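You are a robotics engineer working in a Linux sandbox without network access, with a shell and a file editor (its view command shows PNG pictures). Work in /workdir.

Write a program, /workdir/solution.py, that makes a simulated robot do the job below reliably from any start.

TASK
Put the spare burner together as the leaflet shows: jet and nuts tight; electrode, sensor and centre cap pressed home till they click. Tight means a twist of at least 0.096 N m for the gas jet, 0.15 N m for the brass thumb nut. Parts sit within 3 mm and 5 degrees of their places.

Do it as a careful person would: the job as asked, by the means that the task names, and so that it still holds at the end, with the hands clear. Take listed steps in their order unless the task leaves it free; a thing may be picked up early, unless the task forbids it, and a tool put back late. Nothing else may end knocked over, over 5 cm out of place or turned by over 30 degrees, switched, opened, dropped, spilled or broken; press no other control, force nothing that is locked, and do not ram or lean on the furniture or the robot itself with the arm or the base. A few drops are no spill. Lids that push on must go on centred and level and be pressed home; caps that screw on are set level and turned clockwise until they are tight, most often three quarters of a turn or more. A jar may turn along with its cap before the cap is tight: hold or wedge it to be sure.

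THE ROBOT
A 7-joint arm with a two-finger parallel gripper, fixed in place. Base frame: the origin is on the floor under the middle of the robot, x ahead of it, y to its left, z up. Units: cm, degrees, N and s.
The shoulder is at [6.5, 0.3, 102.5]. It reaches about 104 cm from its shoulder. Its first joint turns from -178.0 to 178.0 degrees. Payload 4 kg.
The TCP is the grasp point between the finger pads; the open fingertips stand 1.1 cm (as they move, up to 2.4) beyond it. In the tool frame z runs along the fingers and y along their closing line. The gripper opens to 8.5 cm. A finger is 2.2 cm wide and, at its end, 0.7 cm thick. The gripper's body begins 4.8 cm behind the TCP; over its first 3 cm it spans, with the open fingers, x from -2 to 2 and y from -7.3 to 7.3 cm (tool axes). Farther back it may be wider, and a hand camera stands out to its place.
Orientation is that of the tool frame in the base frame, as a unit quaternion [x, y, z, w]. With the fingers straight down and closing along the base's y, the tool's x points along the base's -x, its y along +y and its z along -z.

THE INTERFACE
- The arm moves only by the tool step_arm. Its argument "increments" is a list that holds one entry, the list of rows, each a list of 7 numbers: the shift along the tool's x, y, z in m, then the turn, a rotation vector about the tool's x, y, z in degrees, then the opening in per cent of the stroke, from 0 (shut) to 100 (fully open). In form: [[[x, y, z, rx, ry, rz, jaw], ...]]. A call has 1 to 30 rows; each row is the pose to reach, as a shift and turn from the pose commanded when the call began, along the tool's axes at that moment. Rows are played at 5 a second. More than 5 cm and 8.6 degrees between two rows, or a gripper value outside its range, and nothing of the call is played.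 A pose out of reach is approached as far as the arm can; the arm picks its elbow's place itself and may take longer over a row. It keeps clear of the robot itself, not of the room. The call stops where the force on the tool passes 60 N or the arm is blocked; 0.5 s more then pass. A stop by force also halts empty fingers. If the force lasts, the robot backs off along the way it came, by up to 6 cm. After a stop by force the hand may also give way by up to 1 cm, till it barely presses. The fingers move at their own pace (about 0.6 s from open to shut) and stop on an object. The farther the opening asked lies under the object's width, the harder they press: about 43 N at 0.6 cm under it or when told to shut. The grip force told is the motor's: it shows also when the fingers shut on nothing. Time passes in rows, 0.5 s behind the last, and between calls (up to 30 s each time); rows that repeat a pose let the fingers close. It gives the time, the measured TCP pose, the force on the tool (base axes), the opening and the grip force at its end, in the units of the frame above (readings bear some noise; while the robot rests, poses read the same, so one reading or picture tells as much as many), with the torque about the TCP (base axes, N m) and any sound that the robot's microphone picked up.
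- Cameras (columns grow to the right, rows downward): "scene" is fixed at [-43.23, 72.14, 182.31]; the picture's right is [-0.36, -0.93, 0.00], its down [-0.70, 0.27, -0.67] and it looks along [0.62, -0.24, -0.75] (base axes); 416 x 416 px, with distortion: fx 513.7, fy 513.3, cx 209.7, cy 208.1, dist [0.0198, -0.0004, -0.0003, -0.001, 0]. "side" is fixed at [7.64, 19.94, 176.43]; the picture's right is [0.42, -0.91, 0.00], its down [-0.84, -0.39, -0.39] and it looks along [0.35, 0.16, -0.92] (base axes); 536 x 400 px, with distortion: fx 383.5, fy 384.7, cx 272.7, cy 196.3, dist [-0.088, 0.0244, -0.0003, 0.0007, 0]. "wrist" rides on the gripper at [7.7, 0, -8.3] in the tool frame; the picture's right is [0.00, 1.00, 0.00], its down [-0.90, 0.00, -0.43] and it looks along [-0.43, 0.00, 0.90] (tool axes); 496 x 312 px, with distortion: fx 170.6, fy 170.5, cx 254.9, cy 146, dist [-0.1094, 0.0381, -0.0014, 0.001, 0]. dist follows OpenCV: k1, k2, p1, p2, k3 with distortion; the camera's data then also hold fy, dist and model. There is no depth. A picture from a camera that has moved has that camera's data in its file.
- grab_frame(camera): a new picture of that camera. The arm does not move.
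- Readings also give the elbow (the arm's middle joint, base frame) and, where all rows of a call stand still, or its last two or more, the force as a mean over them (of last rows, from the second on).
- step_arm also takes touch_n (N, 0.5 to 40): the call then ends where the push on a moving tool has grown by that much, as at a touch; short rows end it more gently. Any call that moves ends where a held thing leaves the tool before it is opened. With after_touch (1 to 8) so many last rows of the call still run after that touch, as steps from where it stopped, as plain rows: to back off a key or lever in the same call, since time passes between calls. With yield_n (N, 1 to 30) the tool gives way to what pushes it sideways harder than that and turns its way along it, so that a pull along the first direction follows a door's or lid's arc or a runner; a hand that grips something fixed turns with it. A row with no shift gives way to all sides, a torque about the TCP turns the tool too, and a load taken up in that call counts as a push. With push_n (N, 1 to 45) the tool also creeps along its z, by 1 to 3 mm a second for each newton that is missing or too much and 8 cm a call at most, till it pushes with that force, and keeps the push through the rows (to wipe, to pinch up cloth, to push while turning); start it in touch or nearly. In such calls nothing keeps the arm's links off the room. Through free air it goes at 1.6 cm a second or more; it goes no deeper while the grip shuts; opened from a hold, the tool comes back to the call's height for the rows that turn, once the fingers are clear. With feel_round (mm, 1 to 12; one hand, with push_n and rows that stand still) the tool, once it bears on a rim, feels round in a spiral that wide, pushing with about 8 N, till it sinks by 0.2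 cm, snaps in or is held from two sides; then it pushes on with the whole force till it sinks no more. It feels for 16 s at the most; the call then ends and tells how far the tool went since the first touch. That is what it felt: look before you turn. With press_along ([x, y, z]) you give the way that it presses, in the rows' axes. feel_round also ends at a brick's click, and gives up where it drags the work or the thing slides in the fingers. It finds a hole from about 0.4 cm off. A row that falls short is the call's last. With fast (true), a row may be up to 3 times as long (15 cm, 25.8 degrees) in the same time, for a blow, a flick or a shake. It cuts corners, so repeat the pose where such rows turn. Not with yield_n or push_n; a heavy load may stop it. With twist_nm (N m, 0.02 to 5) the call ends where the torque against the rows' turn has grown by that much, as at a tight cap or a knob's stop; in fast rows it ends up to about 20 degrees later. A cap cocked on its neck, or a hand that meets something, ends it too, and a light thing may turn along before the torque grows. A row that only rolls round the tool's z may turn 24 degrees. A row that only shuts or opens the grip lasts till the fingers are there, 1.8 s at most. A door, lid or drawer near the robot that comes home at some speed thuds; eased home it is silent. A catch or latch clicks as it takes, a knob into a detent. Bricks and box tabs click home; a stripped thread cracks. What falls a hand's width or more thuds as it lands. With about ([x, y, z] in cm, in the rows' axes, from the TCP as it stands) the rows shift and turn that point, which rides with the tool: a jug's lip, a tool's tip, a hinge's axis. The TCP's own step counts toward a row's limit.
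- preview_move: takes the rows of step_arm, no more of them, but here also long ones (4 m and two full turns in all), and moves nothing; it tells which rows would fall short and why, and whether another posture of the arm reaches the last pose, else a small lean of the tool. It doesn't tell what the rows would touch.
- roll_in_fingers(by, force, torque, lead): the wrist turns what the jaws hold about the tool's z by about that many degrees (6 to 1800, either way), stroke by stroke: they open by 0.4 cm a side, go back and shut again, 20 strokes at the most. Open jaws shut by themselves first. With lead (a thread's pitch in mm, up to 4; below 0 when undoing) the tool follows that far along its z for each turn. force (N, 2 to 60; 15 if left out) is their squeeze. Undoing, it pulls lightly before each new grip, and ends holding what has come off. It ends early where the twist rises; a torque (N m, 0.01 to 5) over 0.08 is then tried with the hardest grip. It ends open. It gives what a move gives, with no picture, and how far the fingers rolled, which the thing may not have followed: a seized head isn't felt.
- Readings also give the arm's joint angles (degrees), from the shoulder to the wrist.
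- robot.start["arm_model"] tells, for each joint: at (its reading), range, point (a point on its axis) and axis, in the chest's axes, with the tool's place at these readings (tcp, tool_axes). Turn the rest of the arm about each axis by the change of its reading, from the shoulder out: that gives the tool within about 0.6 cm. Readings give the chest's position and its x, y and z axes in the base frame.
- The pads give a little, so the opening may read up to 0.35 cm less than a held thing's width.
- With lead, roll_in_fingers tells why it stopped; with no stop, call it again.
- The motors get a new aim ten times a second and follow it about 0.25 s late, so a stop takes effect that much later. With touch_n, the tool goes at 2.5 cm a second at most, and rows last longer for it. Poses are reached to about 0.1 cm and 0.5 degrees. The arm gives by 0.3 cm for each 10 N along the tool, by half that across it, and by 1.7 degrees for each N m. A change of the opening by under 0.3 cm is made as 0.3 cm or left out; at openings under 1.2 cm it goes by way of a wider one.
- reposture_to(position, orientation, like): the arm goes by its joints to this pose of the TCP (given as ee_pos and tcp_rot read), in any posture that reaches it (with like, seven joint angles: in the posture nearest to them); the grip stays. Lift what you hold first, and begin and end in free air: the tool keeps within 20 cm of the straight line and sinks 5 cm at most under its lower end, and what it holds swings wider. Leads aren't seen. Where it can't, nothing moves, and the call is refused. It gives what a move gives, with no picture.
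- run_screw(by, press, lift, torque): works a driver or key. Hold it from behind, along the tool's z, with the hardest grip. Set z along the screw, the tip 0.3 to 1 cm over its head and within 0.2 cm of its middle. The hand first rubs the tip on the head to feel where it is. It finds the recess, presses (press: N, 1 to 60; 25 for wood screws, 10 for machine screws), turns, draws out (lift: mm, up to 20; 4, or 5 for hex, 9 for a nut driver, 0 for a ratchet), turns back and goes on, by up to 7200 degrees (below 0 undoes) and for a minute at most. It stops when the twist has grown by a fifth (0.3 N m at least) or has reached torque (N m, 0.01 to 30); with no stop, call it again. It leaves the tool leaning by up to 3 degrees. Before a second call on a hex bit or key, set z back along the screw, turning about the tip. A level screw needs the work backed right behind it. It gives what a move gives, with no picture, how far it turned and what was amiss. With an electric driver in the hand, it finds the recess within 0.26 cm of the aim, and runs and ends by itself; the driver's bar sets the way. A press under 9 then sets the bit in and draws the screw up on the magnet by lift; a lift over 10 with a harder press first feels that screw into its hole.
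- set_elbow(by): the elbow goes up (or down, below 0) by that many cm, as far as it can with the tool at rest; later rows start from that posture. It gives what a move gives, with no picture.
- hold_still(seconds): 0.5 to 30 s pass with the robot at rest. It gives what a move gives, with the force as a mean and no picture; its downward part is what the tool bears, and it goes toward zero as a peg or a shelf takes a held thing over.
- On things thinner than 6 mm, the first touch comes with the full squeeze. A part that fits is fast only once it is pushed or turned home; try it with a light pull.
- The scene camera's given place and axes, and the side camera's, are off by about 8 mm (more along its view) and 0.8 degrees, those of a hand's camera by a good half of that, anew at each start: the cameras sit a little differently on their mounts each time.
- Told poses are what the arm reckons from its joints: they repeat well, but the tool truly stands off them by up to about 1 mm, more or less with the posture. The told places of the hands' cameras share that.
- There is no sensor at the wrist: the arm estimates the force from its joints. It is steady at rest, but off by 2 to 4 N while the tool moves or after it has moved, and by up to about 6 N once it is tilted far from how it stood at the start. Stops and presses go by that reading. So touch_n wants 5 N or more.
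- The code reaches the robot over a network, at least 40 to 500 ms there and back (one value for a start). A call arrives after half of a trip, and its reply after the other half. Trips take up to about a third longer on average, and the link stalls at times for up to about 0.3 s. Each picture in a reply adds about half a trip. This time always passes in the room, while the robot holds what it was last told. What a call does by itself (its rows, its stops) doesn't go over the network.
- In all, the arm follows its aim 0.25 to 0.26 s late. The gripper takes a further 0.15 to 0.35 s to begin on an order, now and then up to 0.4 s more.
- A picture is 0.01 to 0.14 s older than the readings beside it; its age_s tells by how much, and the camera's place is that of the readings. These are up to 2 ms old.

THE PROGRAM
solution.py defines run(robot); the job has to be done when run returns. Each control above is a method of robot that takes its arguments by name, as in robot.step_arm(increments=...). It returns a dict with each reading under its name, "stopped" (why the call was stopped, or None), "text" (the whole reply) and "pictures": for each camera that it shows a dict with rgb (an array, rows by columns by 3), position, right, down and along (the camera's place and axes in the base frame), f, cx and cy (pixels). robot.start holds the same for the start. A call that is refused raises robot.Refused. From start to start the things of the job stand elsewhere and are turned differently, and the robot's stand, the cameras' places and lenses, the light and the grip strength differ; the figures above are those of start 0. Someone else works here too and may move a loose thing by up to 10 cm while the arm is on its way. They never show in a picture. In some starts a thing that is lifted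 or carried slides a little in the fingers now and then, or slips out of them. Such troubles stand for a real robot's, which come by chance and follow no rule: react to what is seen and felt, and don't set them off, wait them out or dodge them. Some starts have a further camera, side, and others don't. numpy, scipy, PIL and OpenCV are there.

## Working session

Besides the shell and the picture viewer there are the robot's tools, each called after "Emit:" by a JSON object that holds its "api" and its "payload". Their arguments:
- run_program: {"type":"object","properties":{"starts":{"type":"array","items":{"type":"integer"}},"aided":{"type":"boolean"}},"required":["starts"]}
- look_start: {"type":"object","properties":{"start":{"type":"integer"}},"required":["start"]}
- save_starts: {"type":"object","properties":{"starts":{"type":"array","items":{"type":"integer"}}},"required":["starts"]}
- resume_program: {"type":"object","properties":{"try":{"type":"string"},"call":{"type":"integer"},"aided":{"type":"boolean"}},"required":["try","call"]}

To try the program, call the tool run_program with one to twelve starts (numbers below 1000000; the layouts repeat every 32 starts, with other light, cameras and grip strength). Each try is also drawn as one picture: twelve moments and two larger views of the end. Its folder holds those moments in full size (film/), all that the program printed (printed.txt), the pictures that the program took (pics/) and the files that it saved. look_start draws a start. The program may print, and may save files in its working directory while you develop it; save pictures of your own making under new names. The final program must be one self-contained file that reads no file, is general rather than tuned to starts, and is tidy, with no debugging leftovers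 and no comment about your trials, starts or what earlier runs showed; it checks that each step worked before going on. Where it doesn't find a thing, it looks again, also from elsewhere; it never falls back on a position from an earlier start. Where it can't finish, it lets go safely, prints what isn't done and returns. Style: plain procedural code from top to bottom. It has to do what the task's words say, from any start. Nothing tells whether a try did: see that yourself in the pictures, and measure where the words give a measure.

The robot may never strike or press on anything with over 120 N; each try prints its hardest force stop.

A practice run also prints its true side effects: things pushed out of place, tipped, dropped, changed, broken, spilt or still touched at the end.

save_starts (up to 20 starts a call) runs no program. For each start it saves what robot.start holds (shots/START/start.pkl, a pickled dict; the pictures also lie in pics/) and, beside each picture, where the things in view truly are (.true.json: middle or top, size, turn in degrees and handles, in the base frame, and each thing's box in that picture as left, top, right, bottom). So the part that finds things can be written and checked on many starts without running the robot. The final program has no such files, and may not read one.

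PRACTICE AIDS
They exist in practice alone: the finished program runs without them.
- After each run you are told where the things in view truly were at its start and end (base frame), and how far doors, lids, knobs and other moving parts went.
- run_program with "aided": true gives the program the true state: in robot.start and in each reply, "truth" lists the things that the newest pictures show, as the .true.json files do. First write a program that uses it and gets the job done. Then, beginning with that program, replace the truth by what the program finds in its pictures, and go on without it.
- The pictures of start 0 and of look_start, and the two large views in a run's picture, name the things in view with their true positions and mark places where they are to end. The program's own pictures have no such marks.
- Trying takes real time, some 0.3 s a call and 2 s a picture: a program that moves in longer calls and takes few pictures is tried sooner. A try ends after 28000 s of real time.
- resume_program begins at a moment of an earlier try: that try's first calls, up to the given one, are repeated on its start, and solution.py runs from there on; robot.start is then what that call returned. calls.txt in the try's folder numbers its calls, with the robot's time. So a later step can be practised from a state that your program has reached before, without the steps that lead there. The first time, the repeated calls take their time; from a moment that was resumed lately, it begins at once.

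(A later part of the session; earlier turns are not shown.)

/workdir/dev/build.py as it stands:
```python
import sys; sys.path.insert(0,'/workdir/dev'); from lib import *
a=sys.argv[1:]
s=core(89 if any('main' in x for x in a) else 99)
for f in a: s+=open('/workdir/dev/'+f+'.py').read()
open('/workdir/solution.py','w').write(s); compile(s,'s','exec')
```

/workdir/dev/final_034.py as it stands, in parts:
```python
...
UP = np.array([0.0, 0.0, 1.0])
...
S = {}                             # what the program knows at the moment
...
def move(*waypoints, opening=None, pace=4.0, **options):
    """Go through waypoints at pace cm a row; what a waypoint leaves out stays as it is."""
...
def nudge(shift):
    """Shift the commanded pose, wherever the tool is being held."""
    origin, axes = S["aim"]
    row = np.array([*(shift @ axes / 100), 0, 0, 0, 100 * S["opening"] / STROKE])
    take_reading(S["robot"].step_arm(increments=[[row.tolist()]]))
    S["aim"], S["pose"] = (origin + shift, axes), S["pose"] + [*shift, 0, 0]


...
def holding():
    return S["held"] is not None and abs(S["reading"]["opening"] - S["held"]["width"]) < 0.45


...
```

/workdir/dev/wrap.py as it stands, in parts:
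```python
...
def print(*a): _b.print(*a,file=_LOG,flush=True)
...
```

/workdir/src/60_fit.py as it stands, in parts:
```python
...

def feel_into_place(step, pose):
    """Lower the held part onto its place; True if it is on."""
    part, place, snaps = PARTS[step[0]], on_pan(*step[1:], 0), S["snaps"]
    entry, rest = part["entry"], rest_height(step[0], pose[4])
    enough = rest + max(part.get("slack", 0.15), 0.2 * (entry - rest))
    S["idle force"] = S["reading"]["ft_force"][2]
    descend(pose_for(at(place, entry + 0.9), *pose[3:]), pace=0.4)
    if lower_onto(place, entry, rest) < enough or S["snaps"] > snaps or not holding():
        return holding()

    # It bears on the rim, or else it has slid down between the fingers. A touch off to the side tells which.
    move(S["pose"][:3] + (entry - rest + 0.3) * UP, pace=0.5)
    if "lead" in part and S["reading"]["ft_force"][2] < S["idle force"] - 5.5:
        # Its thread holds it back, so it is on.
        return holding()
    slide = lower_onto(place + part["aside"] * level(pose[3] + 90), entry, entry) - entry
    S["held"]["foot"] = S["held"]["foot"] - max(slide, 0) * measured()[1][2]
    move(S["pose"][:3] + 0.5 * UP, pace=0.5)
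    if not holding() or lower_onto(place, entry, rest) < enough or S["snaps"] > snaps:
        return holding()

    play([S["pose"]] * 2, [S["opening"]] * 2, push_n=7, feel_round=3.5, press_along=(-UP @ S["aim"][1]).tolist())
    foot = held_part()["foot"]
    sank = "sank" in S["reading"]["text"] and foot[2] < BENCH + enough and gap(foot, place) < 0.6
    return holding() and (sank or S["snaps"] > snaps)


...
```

View /workdir/dev/v.png

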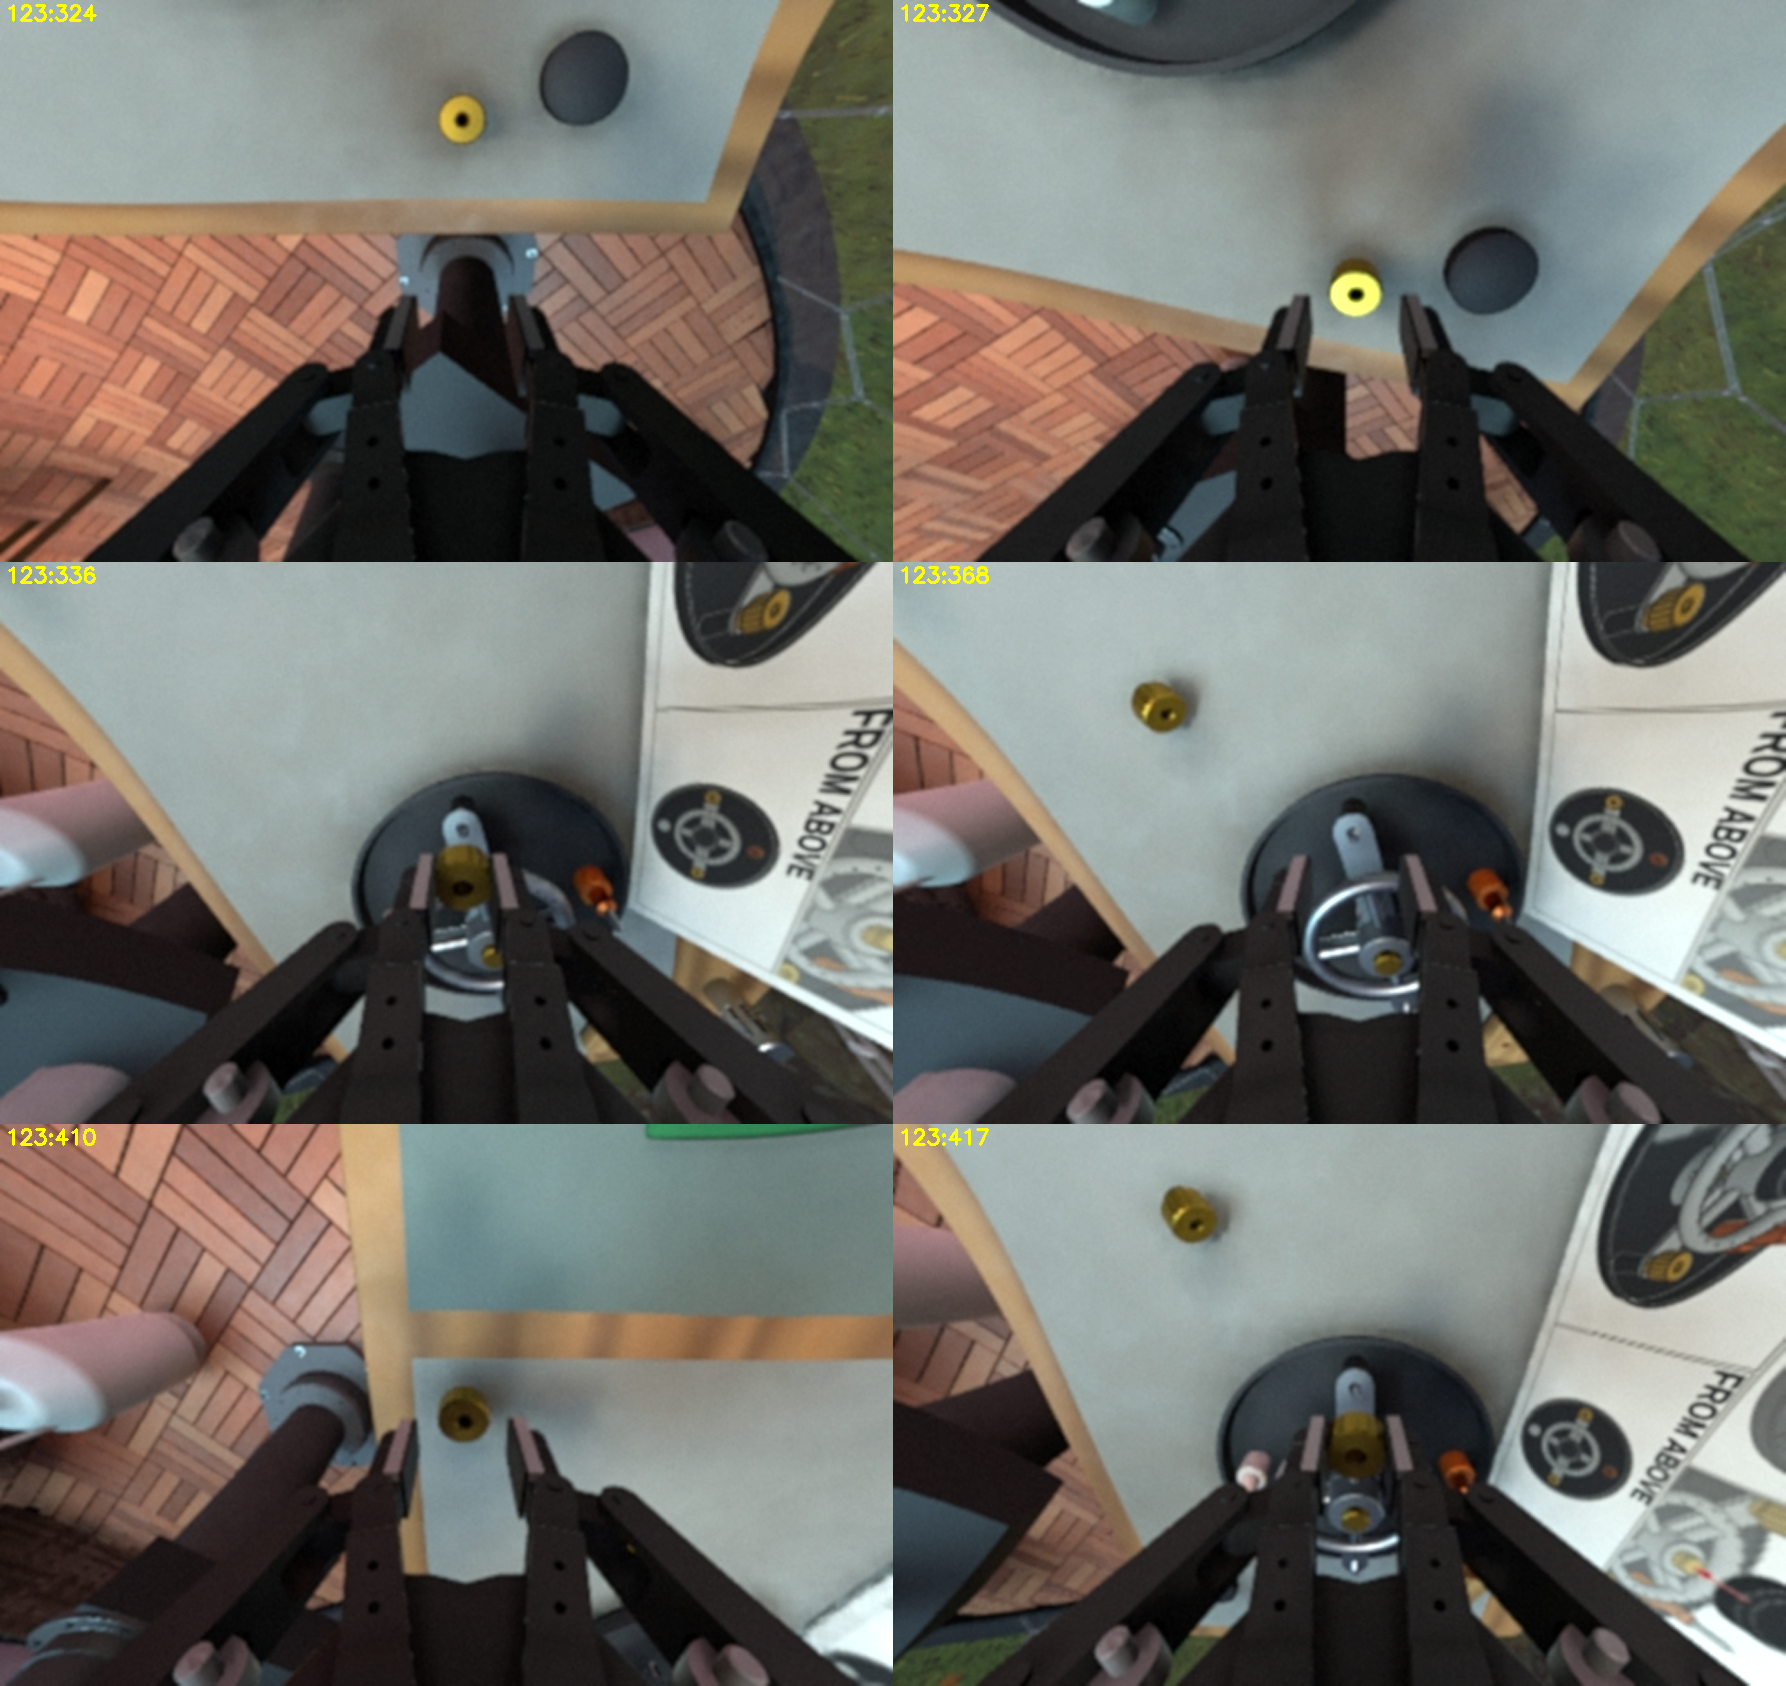

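```bash
cd /workdir; cat > solution.py <<'E'
def run(robot):
    print(robot.start["text"])
    for t in robot.start.get("truth", []):
        if t["name"] in ("brass thumb nut", "burner pan", "burner ring"):
            print(t)
    r = robot.grab_frame(camera="wrist")
E
```

```text
(no output)
```

Emit:
{"api": "resume_program", "payload": {"try": "038_start123", "call": 317, "aided": true}}

```text
start 123: the program ran to its end; ended at 449 s after 1 calls; force stops 0; side effects: wb nut is still touched; picture: runs/039_start123/film.png
truly, at the start (base frame, cm): air sleeve middle [46.9, 30.6, 75.4], turned 132.0 degrees; burner ring middle [21.6, 68.7, 75.5], turned 43.0 degrees; spark guard middle [63.1, 54.5, 77.1], turned -91.0 degrees; gas jet middle [14.9, 46.1, 74.9], turned 147.0 degrees; centre cap middle [36.6, 29.6, 74.7], turned -116.0 degrees; spark electrode middle [54.7, 49.3, 77.0], turned -70.0 degrees; flame sensor middle [56.5, 44.0, 77.1], turned -70.0 degrees; brass thumb nut middle [30.3, 32.9, 75.1], turned 170.0 degrees; brass thumb nut middle [0.3, 59.7, 75.1], turned 37.0 degrees; burner pan middle [34.7, 53.4, 76.5], turned -45.0 degrees; probe holder middle [55.6, 46.6, 75.0], turned -70.0 degrees; burner leaflet middle [39.6, 80.5, 87.3], turned -50.0 degrees
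truly, at the end (base frame, cm): air sleeve middle [34.7, 53.4, 76.3], turned 132.0 degrees; burner ring middle [34.7, 53.3, 79.3], turned -45.0 degrees; spark guard middle [63.1, 54.5, 77.1], turned -91.0 degrees; gas jet middle [34.7, 53.4, 76.4], turned 136.0 degrees; centre cap middle [36.6, 29.6, 74.7], turned -116.0 degrees; spark electrode middle [29.2, 47.9, 78.0], turned -70.0 degrees; flame sensor middle [40.2, 58.9, 78.1], turned -63.0 degrees; brass thumb nut middle [28.9, 59.2, 79.8], turned -127.0 degrees; brass thumb nut middle [0.3, 59.7, 75.1], turned 37.0 degrees; burner pan middle [34.7, 53.4, 76.5], turned -45.0 degrees; burner leaflet middle [39.6, 80.5, 87.3], turned -50.0 degrees; probe holder middle [55.6, 46.7, 75.0], turned -70.0 degrees; pink filter middle [5.8, 91.6, 74.6], turned -45.0 degrees; lamp board middle [-4.5, 81.3, 74.8], turned -45.0 degrees
time_s: 449.1
ee_pos: [28.94, 59.11, 81.97]
tcp_rot: [0.501, 0.866, 0.002, 0.001]
ft_force: [2.5, 1.8, 0.0]
wrist_torque: [0.06, -0.26, 0.04]
opening: 2.33
gripper_force: 29.0
joint angles: [67.2, 55.8, -3.7, 59.2, 3.6, 64.8, 49.2]
elbow: [20.01, 31.91, 126.1]
joints allow a turn about the tool's z of: [250.0, -150.0]
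chest position: [0.02, -0.02, 102.48]
chest axes: [[1.0, 0.0, -0.0001], [0.0, 1.0, 0.0], [0.0001, 0.0, 1.0]]
{'name': 'burner ring', 'centre': [34.7, 53.3, 79.3], 'size': [18.8, 11.7, 3.1], 'yaw': -45.0, 'tilt': 0, 'foot_top_z': [77.7, 80.8]}
{'name': 'brass thumb nut', 'centre': [28.9, 59.2, 79.8], 'size': [2.5, 2.5, 2.2], 'yaw': -127.0, 'tilt': 0, 'foot_top_z': [78.7, 80.9]}
{'name': 'brass thumb nut', 'centre': [0.3, 59.7, 75.1], 'size': [2.5, 2.5, 2.2], 'yaw': 37.0, 'tilt': 0, 'foot_top_z': [74.0, 76.2]}
{'name': 'burner pan', 'centre': [34.7, 53.4, 76.5], 'size': [21.2, 21.2, 5.0], 'yaw': -45.0, 'tilt': 0, 'foot_top_z': [74.0, 79.0]}
```

```bash
cd /workdir; cp dev/final_034.py solution.py; md5sum solution.py; cat runs/039_start123/printed.txt; ls runs/039_start123/pics | tail -4
```

```text
6fa17e5297f161d2a3e331256261cce3  solution.py
time_s: 449.1
ee_pos: [28.94, 59.11, 81.97]
tcp_rot: [0.501, 0.866, 0.002, 0.001]
ft_force: [2.5, 1.8, 0.0]
wrist_torque: [0.06, -0.26, 0.04]
opening: 2.33
gripper_force: 29.0
joint angles: [67.2, 55.8, -3.7, 59.2, 3.6, 64.8, 49.2]
elbow: [20.01, 31.91, 126.1]
joints allow a turn about the tool's z of: [250.0, -150.0]
chest position: [0.02, -0.02, 102.48]
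chest axes: [[1.0, 0.0, -0.0001], [0.0, 1.0, 0.0], [0.0001, 0.0, 1.0]]
{'name': 'burner ring', 'centre': [34.7, 53.3, 79.3], 'size': [18.8, 11.7, 3.1], 'yaw': -45.0, 'tilt': 0, 'foot_top_z': [77.7, 80.8]}
{'name': 'brass thumb nut', 'centre': [28.9, 59.2, 79.8], 'size': [2.5, 2.5, 2.2], 'yaw': -127.0, 'tilt': 0, 'foot_top_z': [78.7, 80.9]}
{'name': 'brass thumb nut', 'centre': [0.3, 59.7, 75.1], 'size': [2.5, 2.5, 2.2], 'yaw': 37.0, 'tilt': 0, 'foot_top_z': [74.0, 76.2]}
{'name': 'burner pan', 'centre': [34.7, 53.4, 76.5], 'size': [21.2, 21.2, 5.0], 'yaw': -45.0, 'tilt': 0, 'foot_top_z': [74.0, 79.0]}
353_wrist.json
353_wrist.png
```

```bash
cd /workdir; cat dev/wrap.py | head -80; python3 dev/build.py wrap; md5sum solution.py
```

```text
import pickle as _pk, builtins as _b, time as _t, sys as _sys, traceback as _tb
_LOG=open('log.txt','w'); _PICS=[]; np.set_printoptions(suppress=True,precision=2,linewidth=200)
def print(*a): _b.print(*a,file=_LOG,flush=True)
def _who(): return '<'.join([f.name for f in _tb.extract_stack() if f.name not in('call','_w','play','move','look','nudge','_who','run','carry_out','<module>','run_path','_run_module_code','_run_code','_run_module_as_main')][::-1][:3])
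def _short(v):
    if isinstance(v,dict) and 'foot' in v: return f"{v['name']}@{v['foot']} ax{v['frame'][:,2]} yaw{heading_of(v['frame'][:,0]):.1f}"+(f" s{v['score']:.2f}" if 'score' in v else '')
    if isinstance(v,dict): return 'cam'
    if isinstance(v,(list,tuple)): return '['+', '.join(_short(a) for a in v)+']'
    if isinstance(v,float): return f'{v:.2f}'
    return str(v)
def _trace(name,args=True,extra=None):
    f=globals()[name]
    def _w(*a,**k):
        if name=='carry_out': print('==',a[0])
        r=f(*a,**k)
        if name=='support':
            if _sys._getframe(1).f_code.co_name in ('pick_up','seen_on_place','pan_has_moved'): print('>> support',a[1][0]['name'],len(a[0]),f'{r.max():.2f}')
        elif name=='choose_grip' and _sys._getframe(1).f_code.co_name=='set_down': pass
        elif name=='blank_out' and S['held'] is None: pass
        else: print('>>',name,_short(a) if args else '','->',_short(r),extra() if extra else '')
        return r
    globals()[name]=_w
def _true(name,near):
    L=[t for t in getattr(S['robot'],'now',[]) if t['name']==name]
    if not L: return ''
    t=min(L,key=lambda t:gap(t['centre'],near)); return f"TRUE {t['centre']} yaw {t['yaw']} tilt {t['tilt']}"
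for _n in ('carry_out','choose_placing','feel_into_place','screw_tight','press_home','grip_on_place','lower_onto','set_down','carry_over','close_on','make_fast'): _trace(_n,False)
_trace('support',True); _trace('sink',True); _trace('choose_grip',False); _trace('choose_grip_by_ends',False); _trace('stand_tall',False)
_trace('seen_on_place',True,lambda:_true(STEPS[len(S['done'])][0],S['pose']))
_trace('pick_up',True,lambda:_true(STEPS[len(S['done'])][0],S['pose']))
_trace('resting',False,lambda:_true(STEPS[len(S['done'])][0],S['pose'])); _trace('blank_out',False,lambda:(_short(held_part())+f' mid {middle_of(held_part())} '+_true(S['held']['name'],S['pose'])) if S['held'] else None); _trace('note_slide',False,lambda:_short(held_part())+f' mid {middle_of(held_part())} '+_true(S['held']['name'],S['pose']))
_trace('pan_has_moved',False,lambda:str(S['pan'])); _trace('find_pan',False,lambda:f"{S['mount']} {S['pan']} "+_true('burner pan',S['pan']))
_trace('survey',False,lambda:'\n     '+'\n     '.join(_short(t)+' '+_true(t['name'],t['foot']) for t in S['loose']))
class _Spy:
    def __init__(s,r): s.r=r; s.start=r.start; s.Refused=r.Refused; s.n=0; s.T={}; s.see(r.start); s.last=r.start
    def see(s,rep):
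        if rep.get('truth'):
            for n in {t['name'] for t in rep['truth']}:
                new=[t for t in rep['truth'] if t['name']==n]; old=s.T.get(n,[])
                s.T[n]=new+([max(old,key=lambda t:gap(t['centre'],new[0]['centre']))] if n==NUT and len(new)==1 and old else [])
            s.now=sum(s.T.values(),[])
    def __getattr__(s,name):
        f=getattr(s.r,name)
        def call(**k):
            try: rep=f(**k)
            except s.Refused as e: print('  REFUSED',name,e); raise
            s.n+=1; s.see(rep)
            if 'ee_pos' in rep:
                s.last=l=rep; R=Rotation.from_quat(l['tcp_rot']).as_matrix()
                ex=[t for t in l['text'].split('\n') if t.split(':')[0] not in ('time_s','ee_pos','tcp_rot','ft_force','wrist_torque','opening','gripper_force','joint angles','elbow','chest position','chest axes',"joints allow a turn about the tool's z of",'mean force','stops so far')]
                print(f"  #{s.n} {_who().split('<')[0] if name=='step_arm' else name} t={l['time_s']} p={l['ee_pos']} h={heading_of(R[:,1])+90:.1f} F={l['ft_force']} o={l['opening']} g={l['gripper_force']} q3,7={l['joint angles'][2]:.0f},{l['joint angles'][6]:.0f} {ex or ''}".replace("the force on the tool changed by as much as was asked; the commanded pose now lies on the row's line, as far along as the tool got",'TOUCH'))
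            for n,p in (rep.get('pictures') or {}).items():
                _PICS.append(dict(n=s.n,cam=n,tag=_who(),pic=p,reading={a:b for a,b in s.last.items() if a not in('pictures','text','truth')},truth=rep.get('truth'),state=_pk.loads(_pk.dumps({a:b for a,b in S.items() if a not in('robot','reading')}))))
                print(f"  #{s.n} pic[{len(_PICS)-1}] {_who()}")
            return rep
        return call
_run=run
def run(robot):
    t=_t.time(); spy=_Spy(robot)
    try: _run(spy)
    finally:
        _pk.dump(dict(pics=_PICS,start_truth=robot.start.get('truth'),mount=S.get('mount'),pan=S.get('pan'),grey=S.get('grey')),open('log.pkl','wb')); print('real',_t.time()-t,'cpu',_t.process_time())
4828a832264bad1bbcec466cd1db353d  solution.py
```

Emit:
{"api": "run_program", "payload": {"starts": [123], "aided": true}}

```text
start 123: the program ran to its end; ended at 988 s after 489 calls; force stops 0; side effects: none; picture: runs/040_start123/film.png
truly, at the start (base frame, cm): air sleeve middle [46.9, 30.6, 75.4], turned 132.0 degrees; burner ring middle [21.6, 68.7, 75.5], turned 43.0 degrees; spark guard middle [63.1, 54.5, 77.1], turned -91.0 degrees; gas jet middle [14.9, 46.1, 74.9], turned 147.0 degrees; centre cap middle [36.6, 29.6, 74.7], turned -116.0 degrees; spark electrode middle [54.7, 49.3, 77.0], turned -70.0 degrees; flame sensor middle [56.5, 44.0, 77.1], turned -70.0 degrees; brass thumb nut middle [30.3, 32.9, 75.1], turned 170.0 degrees; brass thumb nut middle [0.3, 59.7, 75.1], turned 37.0 degrees; burner pan middle [34.7, 53.4, 76.5], turned -45.0 degrees; probe holder middle [55.6, 46.6, 75.0], turned -70.0 degrees; burner leaflet middle [39.6, 80.5, 87.3], turned -50.0 degrees
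truly, at the end (base frame, cm): air sleeve middle [34.6, 53.4, 76.3], turned 133.0 degrees; burner ring middle [34.6, 53.3, 79.3], turned -45.0 degrees; spark guard middle [29.1, 47.8, 78.0], turned -91.0 degrees; gas jet middle [34.6, 53.3, 76.4], turned 134.0 degrees; centre cap middle [34.6, 53.3, 80.9], turned -103.0 degrees; spark electrode middle [29.1, 47.8, 78.0], turned -71.0 degrees; flame sensor middle [40.1, 58.8, 78.1], turned -63.0 degrees; brass thumb nut middle [28.8, 59.1, 79.2], turned -175.0 degrees; brass thumb nut middle [40.4, 47.5, 79.2], turned 5.0 degrees; burner pan middle [34.6, 53.3, 76.5], turned -45.0 degrees; probe holder middle [55.6, 46.6, 75.0], turned -71.0 degrees; burner leaflet middle [39.6, 80.5, 87.3], turned -50.0 degrees
```

```bash
cd /workdir; python3 dev/build.py; md5sum solution.py; ls runs | tail -1; ls runs/040_start123
```

```text
6fa17e5297f161d2a3e331256261cce3  solution.py
040_start123
calls.txt
film
film.png
log.pkl
log.txt
pics
printed.txt
solution.py
```

```bash
cd /workdir; awk '/^== .*brass/{c++} c==1' runs/040_start123/log.txt | cut -c1-230 | head -120
```

```text
== ('brass thumb nut', 0, 8.2)
>> choose_grip  -> [[30.23 32.78 76.93 60.    0.  ], 0.06] 
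  #295 travel t=418.1 p=[34.68, 53.28, 85.0] h=45.2 F=[-1.4, 1.0, -1.2] o=5.12 g=0.0 q3,7=-2,-17 
  #296 travel t=421.2 p=[26.36, 26.13, 84.95] h=60.1 F=[0.2, 1.8, -0.6] o=3.91 g=0.1 q3,7=-8,3 
  #297 travel t=422.0 p=[26.4, 26.13, 84.95] h=60.0 F=[0.6, 1.0, -0.7] o=3.91 g=0.0 q3,7=-8,3 
  #298 pic[36] pick_up
>> choose_grip  -> [[30.21 32.84 76.93 75.    0.  ], 0.04] 
>> support brass thumb nut 1 0.62
  #299 travel t=424.0 p=[30.33, 32.86, 84.96] h=75.0 F=[-0.5, 0.0, 0.0] o=3.91 g=0.1 q3,7=-12,14 
  #300 travel t=425.2 p=[30.18, 32.78, 79.61] h=75.0 F=[-1.5, -0.7, -0.9] o=3.91 g=0.0 q3,7=-10,12 
  #301 pic[37] pick_up
>> support brass thumb nut 1 0.67
  #302 descend t=427.3 p=[30.22, 32.86, 76.97] h=75.0 F=[-2.2, 1.0, 0.1] o=3.91 g=0.0 q3,7=-9,11 
  #303 set_fingers t=428.9 p=[30.22, 32.85, 76.97] h=75.0 F=[-1.9, 0.5, 0.4] o=2.48 g=28.9 q3,7=-9,11 
>> close_on  -> True 
>> pick_up [brass thumb nut@[30.21 32.83 74.  ] ax[0. 0. 1.] yaw0.0 s0.73] -> True TRUE [30.2, 32.9, 75.1] yaw 170.0 tilt 1
>> choose_placing  -> [[ 28.8   59.12  81.71 120.05   0.  ], 0.12] 
  #304 carry_over t=430.1 p=[30.22, 32.82, 78.89] h=75.0 F=[-1.5, 0.1, -1.0] o=2.48 g=28.4 q3,7=-9,12 
  #305 travel t=431.4 p=[30.21, 32.86, 85.15] h=75.0 F=[-1.2, -0.2, -1.8] o=2.48 g=29.2 q3,7=-10,14 
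  #306 travel t=434.2 p=[28.82, 59.16, 85.11] h=120.0 F=[-1.4, -0.8, -1.3] o=2.48 g=28.8 q3,7=-20,42 
  #307 set_elbow t=435.5 p=[28.81, 59.13, 85.16] h=120.0 F=[-1.0, 0.3, -1.2] o=2.48 g=29.0 q3,7=-10,46 ['out of reach, approached as far as the arm can: row 1']
  #308 travel t=436.3 p=[28.83, 59.12, 85.14] h=120.0 F=[-1.2, 0.2, -1.4] o=2.48 g=28.9 q3,7=-10,46 
>> carry_over  -> True 
  #309 pic[38] put_on
>> blank_out  -> None brass thumb nut@[28.85 59.09 82.17] ax[-0.  0.  1.] yaw45.0 mid [28.84 59.09 83.26] TRUE [28.8, 59.2, 83.3] yaw -145.0 tilt 1
>> support pan 1 0.54
>> pan_has_moved  -> False [34.6  53.31 45.08]
>> choose_placing  -> [[ 28.78  59.13  81.71 120.08   0.  ], 0.04] 
  #310 travel t=437.6 p=[28.82, 59.11, 85.09] h=120.0 F=[-1.0, 0.3, -1.4] o=2.48 g=28.9 q3,7=-10,46 
  #311 travel t=438.4 p=[28.82, 59.12, 85.1] h=120.0 F=[-1.3, 0.2, -1.2] o=2.48 g=29.0 q3,7=-10,46 
>> carry_over  -> True 
  #312 descend t=440.3 p=[28.8, 59.13, 82.81] h=120.0 F=[-0.9, -0.5, -0.4] o=2.48 g=28.9 q3,7=-10,46 
  #313 lower_onto t=441.1 p=[28.82, 59.16, 82.88] h=120.0 F=[-0.7, -0.8, -0.3] o=2.48 g=28.9 q3,7=-10,46 
  #314 sink t=442.0 p=[28.71, 59.15, 82.66] h=120.0 F=[-1.8, -0.6, -0.4] o=2.48 g=28.7 q3,7=-10,46 
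  #315 sink t=442.9 p=[28.72, 59.14, 82.62] h=120.0 F=[-1.9, -0.9, -0.3] o=2.48 g=28.9 q3,7=-10,46 
  #316 sink t=443.9 p=[28.79, 59.07, 82.45] h=120.0 F=[-0.8, -0.4, -1.6] o=2.48 g=28.8 q3,7=-10,46 
  #317 sink t=444.8 p=[28.68, 59.17, 82.25] h=120.0 F=[-1.6, -0.5, 0.1] o=2.48 g=28.7 q3,7=-10,46 
  #318 sink t=445.6 p=[28.79, 59.19, 82.14] h=119.9 F=[-1.4, -0.9, 0.2] o=2.48 g=28.5 q3,7=-10,46 
  #319 sink t=446.4 p=[28.78, 59.06, 82.02] h=120.0 F=[-1.8, -0.4, -1.4] o=2.48 g=28.5 q3,7=-10,46 
  #320 sink t=447.2 p=[28.78, 59.11, 81.81] h=119.9 F=[-1.2, 0.4, -0.2] o=2.48 g=28.8 q3,7=-10,46 
  #321 sink t=448.2 p=[28.79, 59.08, 81.72] h=120.0 F=[0.3, -0.2, 0.7] o=2.48 g=28.6 q3,7=-10,46 
  #322 sink t=449.0 p=[28.8, 59.08, 81.72] h=119.9 F=[0.3, -2.8, 2.5] o=2.48 g=29.0 q3,7=-10,46 
  #323 sink t=449.9 p=[28.8, 59.09, 81.72] h=119.9 F=[-0.2, -3.9, 5.4] o=2.48 g=28.9 q3,7=-10,46 
  #324 sink t=450.7 p=[28.8, 59.09, 81.72] h=119.9 F=[0.1, -3.0, 2.5] o=2.48 g=29.0 q3,7=-10,46 
>> sink [[-0.04  0.    2.97], [28.8 59.1 78.5], 5] -> [28.83 59.05 78.75] 
>> lower_onto  -> 4.75 
>> feel_into_place  -> True 
  #325 set_fingers t=452.7 p=[28.68, 59.18, 81.6] h=120.3 F=[-1.5, 0.4, -1.0] o=3.88 g=0.1 q3,7=-10,46 
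  #326 let_go t=453.9 p=[28.71, 59.18, 84.46] h=120.3 F=[-0.2, 0.5, -2.0] o=3.88 g=0.1 q3,7=-11,46 
>> choose_grip  -> [[ 28.83  59.05  82.27 119.85   0.  ], 0.03] 
  #327 travel t=454.8 p=[28.77, 59.1, 84.31] h=119.8 F=[-1.0, 0.2, -0.2] o=3.88 g=0.0 q3,7=-10,46 
  #328 travel t=455.6 p=[28.78, 59.07, 84.3] h=119.8 F=[-1.2, 0.1, 0.1] o=3.88 g=0.1 q3,7=-10,46 
  #329 descend t=457.3 p=[28.87, 59.05, 82.27] h=119.8 F=[-0.8, 1.4, 0.6] o=3.88 g=0.1 q3,7=-10,46 
  #330 set_fingers t=458.3 p=[28.82, 59.06, 82.28] h=119.7 F=[-1.2, -0.1, 0.2] o=2.48 g=28.5 q3,7=-10,46 
>> close_on  -> True 
>> grip_on_place  -> True 
  #331 roll_in_fingers t=522.5 p=[28.73, 59.12, 82.14] h=249.6 F=[-0.5, 0.3, -0.8] o=3.75 g=0.1 q3,7=29,-165 ['fingers rolled: 950.0', 'strokes: 6']
  #332 roll_in_fingers t=593.6 p=[28.78, 59.11, 82.06] h=249.3 F=[-1.5, 0.1, -0.4] o=3.56 g=0.1 q3,7=28,-165 ['fingers rolled: 900.0', 'strokes: 6']
  #333 roll_in_fingers t=633.1 p=[28.76, 59.08, 82.04] h=-62.1 F=[-2.4, -1.3, 0.5] o=3.56 g=0.1 q3,7=17,-122 ['fingers rolled: 336.0', 'strokes: 4', 'stopped: the twist at the wrist rose to the torque asked for']
  #334 set_fingers t=634.6 p=[28.77, 59.09, 82.04] h=-62.1 F=[-0.5, 0.3, 1.5] o=3.97 g=0.0 q3,7=17,-122 
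  #335 let_go t=635.9 p=[28.76, 59.09, 84.16] h=-62.3 F=[-1.0, -0.6, -0.6] o=3.97 g=0.0 q3,7=17,-123 
>> screw_tight  -> [True, 0.95] 
  #336 pic[39] seen_on_place<make_fast
>> support brass thumb nut 1 0.53
  #337 travel t=637.0 p=[28.77, 59.04, 85.92] h=-62.3 F=[-1.5, 0.0, 0.2] o=3.97 g=0.1 q3,7=18,-123 
  #338 travel t=642.1 p=[28.78, 59.13, 86.05] h=98.6 F=[-0.9, -0.4, -1.4] o=8.53 g=0.1 q3,7=-18,21 
  #339 travel t=643.7 p=[28.8, 59.11, 85.99] h=135.2 F=[-1.0, -0.1, -0.7] o=8.53 g=0.1 q3,7=-26,54 
  #340 set_elbow t=644.9 p=[28.75, 59.15, 86.03] h=135.1 F=[-2.6, 1.8, 0.4] o=8.53 g=0.1 q3,7=-20,57 ['out of reach, approached as far as the arm can: row 1']
  #341 travel t=645.7 p=[28.77, 59.07, 85.92] h=135.0 F=[-2.2, 0.2, -0.2] o=8.53 g=0.1 q3,7=-20,57 
  #342 pic[40] look_from<seen_on_place<make_fast
>> support pan 1 0.55
>> pan_has_moved  -> False [34.6  53.31 45.08]
>> support brass thumb nut 2 0.62
>> seen_on_place [[brass thumb nut, 0, 8.20]] -> brass thumb nut@[28.7  59.   78.05] ax[0. 0. 1.] yaw135.1 TRUE [28.8, 59.1, 79.2] yaw -175.0 tilt 0
>> make_fast  -> True 
>> carry_out  -> None 
```

```bash
cd /workdir; cat > solution.py <<'E'
def show(tag, r):
    print(tag, r["ee_pos"], r["ft_force"], r["opening"], r["stopped"] if "stopped" in r else "", [l for l in r["text"].splitlines() if l.startswith("heard")])
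def nut(robot):
    r = robot.grab_frame(camera="wrist")
    print([(t["centre"], t["tilt"]) for t in r["truth"] if t["name"] == "brass thumb nut"])
def run(robot):
    show("start", robot.start)
    print([(t["centre"], t["tilt"]) for t in robot.start["truth"] if t["name"] == "brass thumb nut"])
    show("open", robot.step_arm(increments=[[[0,0,0,0,0,0,45.8]]*2]))
    nut(robot)
    show("up", robot.step_arm(increments=[[[0,0,-0.01,0,0,0,45.8],[0,0,-0.02,0,0,0,45.8],[0,0,-0.028,0,0,0,45.8]]]))
    nut(robot)
E
```

```text
(no output)
```

Emit:
{"api": "resume_program", "payload": {"try": "038_start123", "call": 318, "aided": true}}

```text
start 123: the program ran to its end; ended at 453 s after 4 calls; force stops 0; side effects: none; picture: runs/041_start123/film.png
truly, at the start (base frame, cm): air sleeve middle [46.9, 30.6, 75.4], turned 132.0 degrees; burner ring middle [21.6, 68.7, 75.5], turned 43.0 degrees; spark guard middle [63.1, 54.5, 77.1], turned -91.0 degrees; gas jet middle [14.9, 46.1, 74.9], turned 147.0 degrees; centre cap middle [36.6, 29.6, 74.7], turned -116.0 degrees; spark electrode middle [54.7, 49.3, 77.0], turned -70.0 degrees; flame sensor middle [56.5, 44.0, 77.1], turned -70.0 degrees; brass thumb nut middle [30.3, 32.9, 75.1], turned 170.0 degrees; brass thumb nut middle [0.3, 59.7, 75.1], turned 37.0 degrees; burner pan middle [34.7, 53.4, 76.5], turned -45.0 degrees; probe holder middle [55.6, 46.6, 75.0], turned -70.0 degrees; burner leaflet middle [39.6, 80.5, 87.3], turned -50.0 degrees
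truly, at the end (base frame, cm): air sleeve middle [34.6, 53.4, 76.3], turned 133.0 degrees; burner ring middle [34.6, 53.3, 79.3], turned -45.0 degrees; spark guard middle [63.1, 54.5, 77.1], turned -91.0 degrees; centre cap middle [36.6, 29.6, 74.7], turned -116.0 degrees; spark electrode middle [29.2, 47.8, 78.0], turned -70.0 degrees; flame sensor middle [40.1, 58.9, 78.1], turned -62.0 degrees; brass thumb nut middle [17.2, 65.4, 75.2], turned 100.0 degrees; brass thumb nut middle [0.3, 59.7, 75.1], turned 37.0 degrees; burner pan middle [34.6, 53.4, 76.5], turned -44.0 degrees; burner leaflet middle [39.6, 80.5, 87.3], turned -50.0 degrees; probe holder middle [55.6, 46.7, 75.0], turned -70.0 degrees; pink filter middle [5.8, 91.6, 74.6], turned -45.0 degrees; lamp board middle [-4.5, 81.3, 74.8], turned -45.0 degrees
start [28.81, 59.05, 81.97] [2.0, 1.6, -7.6] 2.33 None []
[([28.8, 59.1, 79.8], 0), ([0.3, 59.7, 75.1], 0)]
open [28.57, 59.09, 82.48] [-0.7, 1.0, -0.5] 3.97 None []
[([17.2, 65.4, 75.2], 90), ([0.3, 59.7, 75.1], 0)]
up [28.57, 59.07, 85.2] [-1.5, -0.2, -1.0] 3.97 None []
[([17.2, 65.4, 75.2], 90), ([0.3, 59.7, 75.1], 0)]
```

```bash
cd /workdir; cp solution.py dev/diag.py; cp dev/final_034.py solution.py
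```

```text
(no output)
```

```bash
cd /workdir; cat > solution.py <<'E'
def show(tag, r):
    print(tag, r["ee_pos"], r["ft_force"], r["opening"], r["stopped"] if "stopped" in r else "", [l for l in r["text"].splitlines() if l.startswith("heard")])
def nut(robot):
    r = robot.grab_frame(camera="wrist")
    print([(t["centre"], t["tilt"]) for t in r["truth"] if t["name"] == "brass thumb nut"])
def run(robot):
    show("start", robot.start)
    show("down", robot.step_arm(increments=[[[0,0,0.0025,0,0,0,0],[0,0,0.005,0,0,0,0]]]))
    for _ in range(2):
        show("down", robot.step_arm(increments=[[[0,0,0.0014,0,0,0,0]]]))
    show("relief", robot.step_arm(increments=[[[0,0,-0.0018,0,0,0,0]]]))
    nut(robot)
    show("open", robot.step_arm(increments=[[[0,0,0,0,0,0,45.8]]*2]))
    nut(robot)
    show("up", robot.step_arm(increments=[[[0,0,-0.01,0,0,0,45.8],[0,0,-0.02,0,0,0,45.8],[0,0,-0.028,0,0,0,45.8]]]))
    nut(robot)
E
```

```text
(no output)
```

Emit:
{"api": "resume_program", "payload": {"try": "038_start123", "call": 318, "aided": true}}

```text
start 123: the program ran to its end; ended at 457 s after 9 calls; force stops 0; side effects: none; picture: runs/042_start123/film.png
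truly, at the start (base frame, cm): air sleeve middle [46.9, 30.6, 75.4], turned 132.0 degrees; burner ring middle [21.6, 68.7, 75.5], turned 43.0 degrees; spark guard middle [63.1, 54.5, 77.1], turned -91.0 degrees; gas jet middle [14.9, 46.1, 74.9], turned 147.0 degrees; centre cap middle [36.6, 29.6, 74.7], turned -116.0 degrees; spark electrode middle [54.7, 49.3, 77.0], turned -70.0 degrees; flame sensor middle [56.5, 44.0, 77.1], turned -70.0 degrees; brass thumb nut middle [30.3, 32.9, 75.1], turned 170.0 degrees; brass thumb nut middle [0.3, 59.7, 75.1], turned 37.0 degrees; burner pan middle [34.7, 53.4, 76.5], turned -45.0 degrees; probe holder middle [55.6, 46.6, 75.0], turned -70.0 degrees; burner leaflet middle [39.6, 80.5, 87.3], turned -50.0 degrees
truly, at the end (base frame, cm): air sleeve middle [34.6, 53.4, 76.3], turned 133.0 degrees; burner ring middle [34.6, 53.3, 79.3], turned -44.0 degrees; spark guard middle [63.1, 54.5, 77.1], turned -91.0 degrees; centre cap middle [36.6, 29.6, 74.7], turned -116.0 degrees; spark electrode middle [29.2, 47.8, 78.0], turned -69.0 degrees; flame sensor middle [40.0, 59.0, 78.1], turned -62.0 degrees; brass thumb nut middle [28.7, 59.1, 79.8], turned -127.0 degrees; brass thumb nut middle [0.3, 59.7, 75.1], turned 37.0 degrees; burner pan middle [34.6, 53.4, 76.5], turned -44.0 degrees; burner leaflet middle [39.6, 80.5, 87.3], turned -50.0 degrees; probe holder middle [55.6, 46.7, 75.0], turned -70.0 degrees; pink filter middle [5.8, 91.6, 74.6], turned -45.0 degrees; lamp board middle [-4.5, 81.3, 74.8], turned -45.0 degrees
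start [28.81, 59.05, 81.97] [2.0, 1.6, -7.6] 2.33 None []
down [28.75, 59.08, 81.98] [2.1, -1.5, 0.2] 2.33 None []
down [28.75, 59.08, 81.98] [1.6, -2.5, 3.5] 2.33 None []
down [28.75, 59.08, 81.98] [1.6, -2.8, 5.0] 2.33 None []
relief [28.75, 59.08, 81.98] [1.8, -1.8, 2.0] 2.33 None []
[([28.7, 59.1, 79.8], 0), ([0.3, 59.7, 75.1], 0)]
open [28.58, 59.08, 81.84] [-1.7, 0.2, -0.2] 3.97 None []
[([28.7, 59.1, 79.8], 0), ([0.3, 59.7, 75.1], 0)]
up [28.61, 59.1, 84.66] [-2.0, 0.3, -0.6] 3.97 None []
[([28.7, 59.1, 79.8], 0), ([0.3, 59.7, 75.1], 0)]
```

```bash
cd /workdir; cp dev/final_034.py solution.py; python3 - <<'E'
import glob,re
# every release in the logged runs: the force just before the fingers opened
import numpy as np
rows=[]
for f in sorted(glob.glob('runs/0[23]*_start*/log.txt')):
    step='';prev=None
    for l in open(f):
        if l.startswith('=='): step=l.split("'")[1]
        m=re.match(r"\s+#(\d+) (\S+) t=\S+ p=\[(.*?)\] h=\S+ F=\[(.*?)\] o=(\S+) g=(\S+)",l)
        if m:
            cur=(m[2],[float(x) for x in m[4].split(',')],float(m[5]),float(m[6]),m[1])
            if prev and cur[0]=='set_fingers' and prev[3]>15 and cur[3]<5 and prev[2]>0.5:
                rows.append((f.split('/')[1],step,prev[4],prev[0],prev[1]))
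            prev=cur
print(len(rows))
for r in rows:
    if r[4][2]<-4 or np.hypot(*r[4][:2])>9: print(r)
E
```

```text
1342
('022_start27', 'flame sensor', '262', 'sink', [7.3, 7.2, 0.5])
('024_start32', 'burner ring', '431', 'carry_over', [-1.2, 1.7, -4.3])
('026_start64', 'flame sensor', '271', 'sink', [9.2, 5.3, -2.4])
('028_start0', 'burner ring', '76', 'travel', [0.9, -4.1, -4.3])
('028_start2', 'centre cap', '250', 'set_fingers', [-7.0, 9.3, 14.8])
('028_start9', 'burner ring', '71', 'travel', [-2.2, 0.1, -4.4])
('029_start12', 'spark guard', '595', 'set_fingers', [-0.7, 16.2, 6.6])
('030_start202', 'burner ring', '324', 'sink', [0.9, -2.1, -4.6])
('032_start14', 'spark electrode', '347', 'sink', [-7.2, 6.6, 3.3])
```

```bash
cd /workdir; python3 - <<'E'
import sys; sys.path.insert(0,'dev')
p='src/60_fit.py'; s=open(p).read()
old='''    # It bears on the rim, or else it has slid down between the fingers. A touch off to the side tells which.
    move(S["pose"][:3] + (entry - rest + 0.3) * UP, pace=0.5)
    if "lead" in part and S["reading"]["ft_force"][2] < S["idle force"] - 5.5:
        # Its thread holds it back, so it is on.
        return holding()
'''
new='''    if "lead" in part and caught_by_thread():
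        return holding()

    # It bears on the rim, or else it has slid down between the fingers. A touch off to the side tells which.
    move(S["pose"][:3] + (entry - rest + 0.3) * UP, pace=0.5)
'''
assert old in s
s=s.replace("        return holding()\n\n"+old,"        return holding()\n"+new)
old2='def feel_into_place(step, pose):'
s=s.replace(old2,'''def caught_by_thread():
    """Try the held part with a light pull. The pull is taken off again, as a part let go under it would jump."""
    nudge(0.6 * UP)
    pull = S["idle force"] - S["reading"]["ft_force"][2]
    nudge(-0.6 * UP)
    return pull > 5.5


'''+old2)
open(p,'w').write(s)
E
python3 dev/build.py; diff dev/final_034.py solution.py; cp solution.py dev/final_043.py
cat > solution.py <<'E'
def show(tag, r):
    print(tag, r["ee_pos"], r["ft_force"], r["opening"])
def nut(robot):
    r = robot.grab_frame(camera="wrist")
    print([(t["centre"], t["tilt"]) for t in r["truth"] if t["name"] == "brass thumb nut"])
def run(robot):
    show("start", robot.start)
    show("pull", robot.step_arm(increments=[[[0,0,-0.006,0,0,0,0]]]))
    show("back", robot.step_arm(increments=[[[0,0,0.006,0,0,0,0]]]))
    show("open", robot.step_arm(increments=[[[0,0,0,0,0,0,45.8]]*2]))
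    show("up", robot.step_arm(increments=[[[0,0,-0.01,0,0,0,45.8],[0,0,-0.02,0,0,0,45.8],[0,0,-0.028,0,0,0,45.8]]]))
    nut(robot)
E
```

```text
1218a1219,1226
> def caught_by_thread():
>     """Try the held part with a light pull. The pull is taken off again, as a part let go under it would jump."""
>     nudge(0.6 * UP)
>     pull = S["idle force"] - S["reading"]["ft_force"][2]
>     nudge(-0.6 * UP)
>     return pull > 5.5
> 
> 
1227a1236,1237
>     if "lead" in part and caught_by_thread():
>         return holding()
1231,1233d1240
<     if "lead" in part and S["reading"]["ft_force"][2] < S["idle force"] - 5.5:
<         # Its thread holds it back, so it is on.
<         return holding()
```

Emit:
{"api": "resume_program", "payload": {"try": "038_start123", "call": 317, "aided": true}}

```text
start 123: the program ran to its end; ended at 454 s after 5 calls; force stops 0; side effects: none; picture: runs/043_start123/film.png
truly, at the start (base frame, cm): air sleeve middle [46.9, 30.6, 75.4], turned 132.0 degrees; burner ring middle [21.6, 68.7, 75.5], turned 43.0 degrees; spark guard middle [63.1, 54.5, 77.1], turned -91.0 degrees; gas jet middle [14.9, 46.1, 74.9], turned 147.0 degrees; centre cap middle [36.6, 29.6, 74.7], turned -116.0 degrees; spark electrode middle [54.7, 49.3, 77.0], turned -70.0 degrees; flame sensor middle [56.5, 44.0, 77.1], turned -70.0 degrees; brass thumb nut middle [30.3, 32.9, 75.1], turned 170.0 degrees; brass thumb nut middle [0.3, 59.7, 75.1], turned 37.0 degrees; burner pan middle [34.7, 53.4, 76.5], turned -45.0 degrees; probe holder middle [55.6, 46.6, 75.0], turned -70.0 degrees; burner leaflet middle [39.6, 80.5, 87.3], turned -50.0 degrees
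truly, at the end (base frame, cm): air sleeve middle [34.6, 53.4, 76.3], turned 133.0 degrees; burner ring middle [34.6, 53.3, 79.3], turned -45.0 degrees; spark guard middle [63.1, 54.5, 77.1], turned -91.0 degrees; centre cap middle [36.6, 29.6, 74.7], turned -116.0 degrees; spark electrode middle [29.2, 47.8, 78.0], turned -70.0 degrees; flame sensor middle [40.1, 59.0, 78.1], turned -62.0 degrees; brass thumb nut middle [28.8, 59.1, 79.8], turned -128.0 degrees; brass thumb nut middle [0.3, 59.7, 75.1], turned 37.0 degrees; burner pan middle [34.6, 53.4, 76.5], turned -44.0 degrees; burner leaflet middle [39.6, 80.5, 87.3], turned -50.0 degrees; probe holder middle [55.6, 46.7, 75.0], turned -70.0 degrees; pink filter middle [5.8, 91.6, 74.6], turned -45.0 degrees; lamp board middle [-4.5, 81.3, 74.8], turned -45.0 degrees
start [28.94, 59.11, 81.97] [2.5, 1.8, 0.0] 2.33
pull [28.79, 59.03, 81.97] [2.3, 1.6, -7.7] 2.33
back [28.81, 59.08, 82.0] [2.3, 0.0, 1.4] 2.33
open [28.6, 59.07, 81.93] [-1.6, -1.2, -0.3] 3.97
up [28.6, 59.08, 84.71] [-0.9, 0.3, -1.7] 3.97
[([28.8, 59.1, 79.8], 0), ([0.3, 59.7, 75.1], 0)]
```

```bash
cd /workdir; python3 dev/build.py; md5sum solution.py dev/final_043.py
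```

```text
79f5b7e112859394a84f7e715c3cd913  solution.py
79f5b7e112859394a84f7e715c3cd913  dev/final_043.py
```

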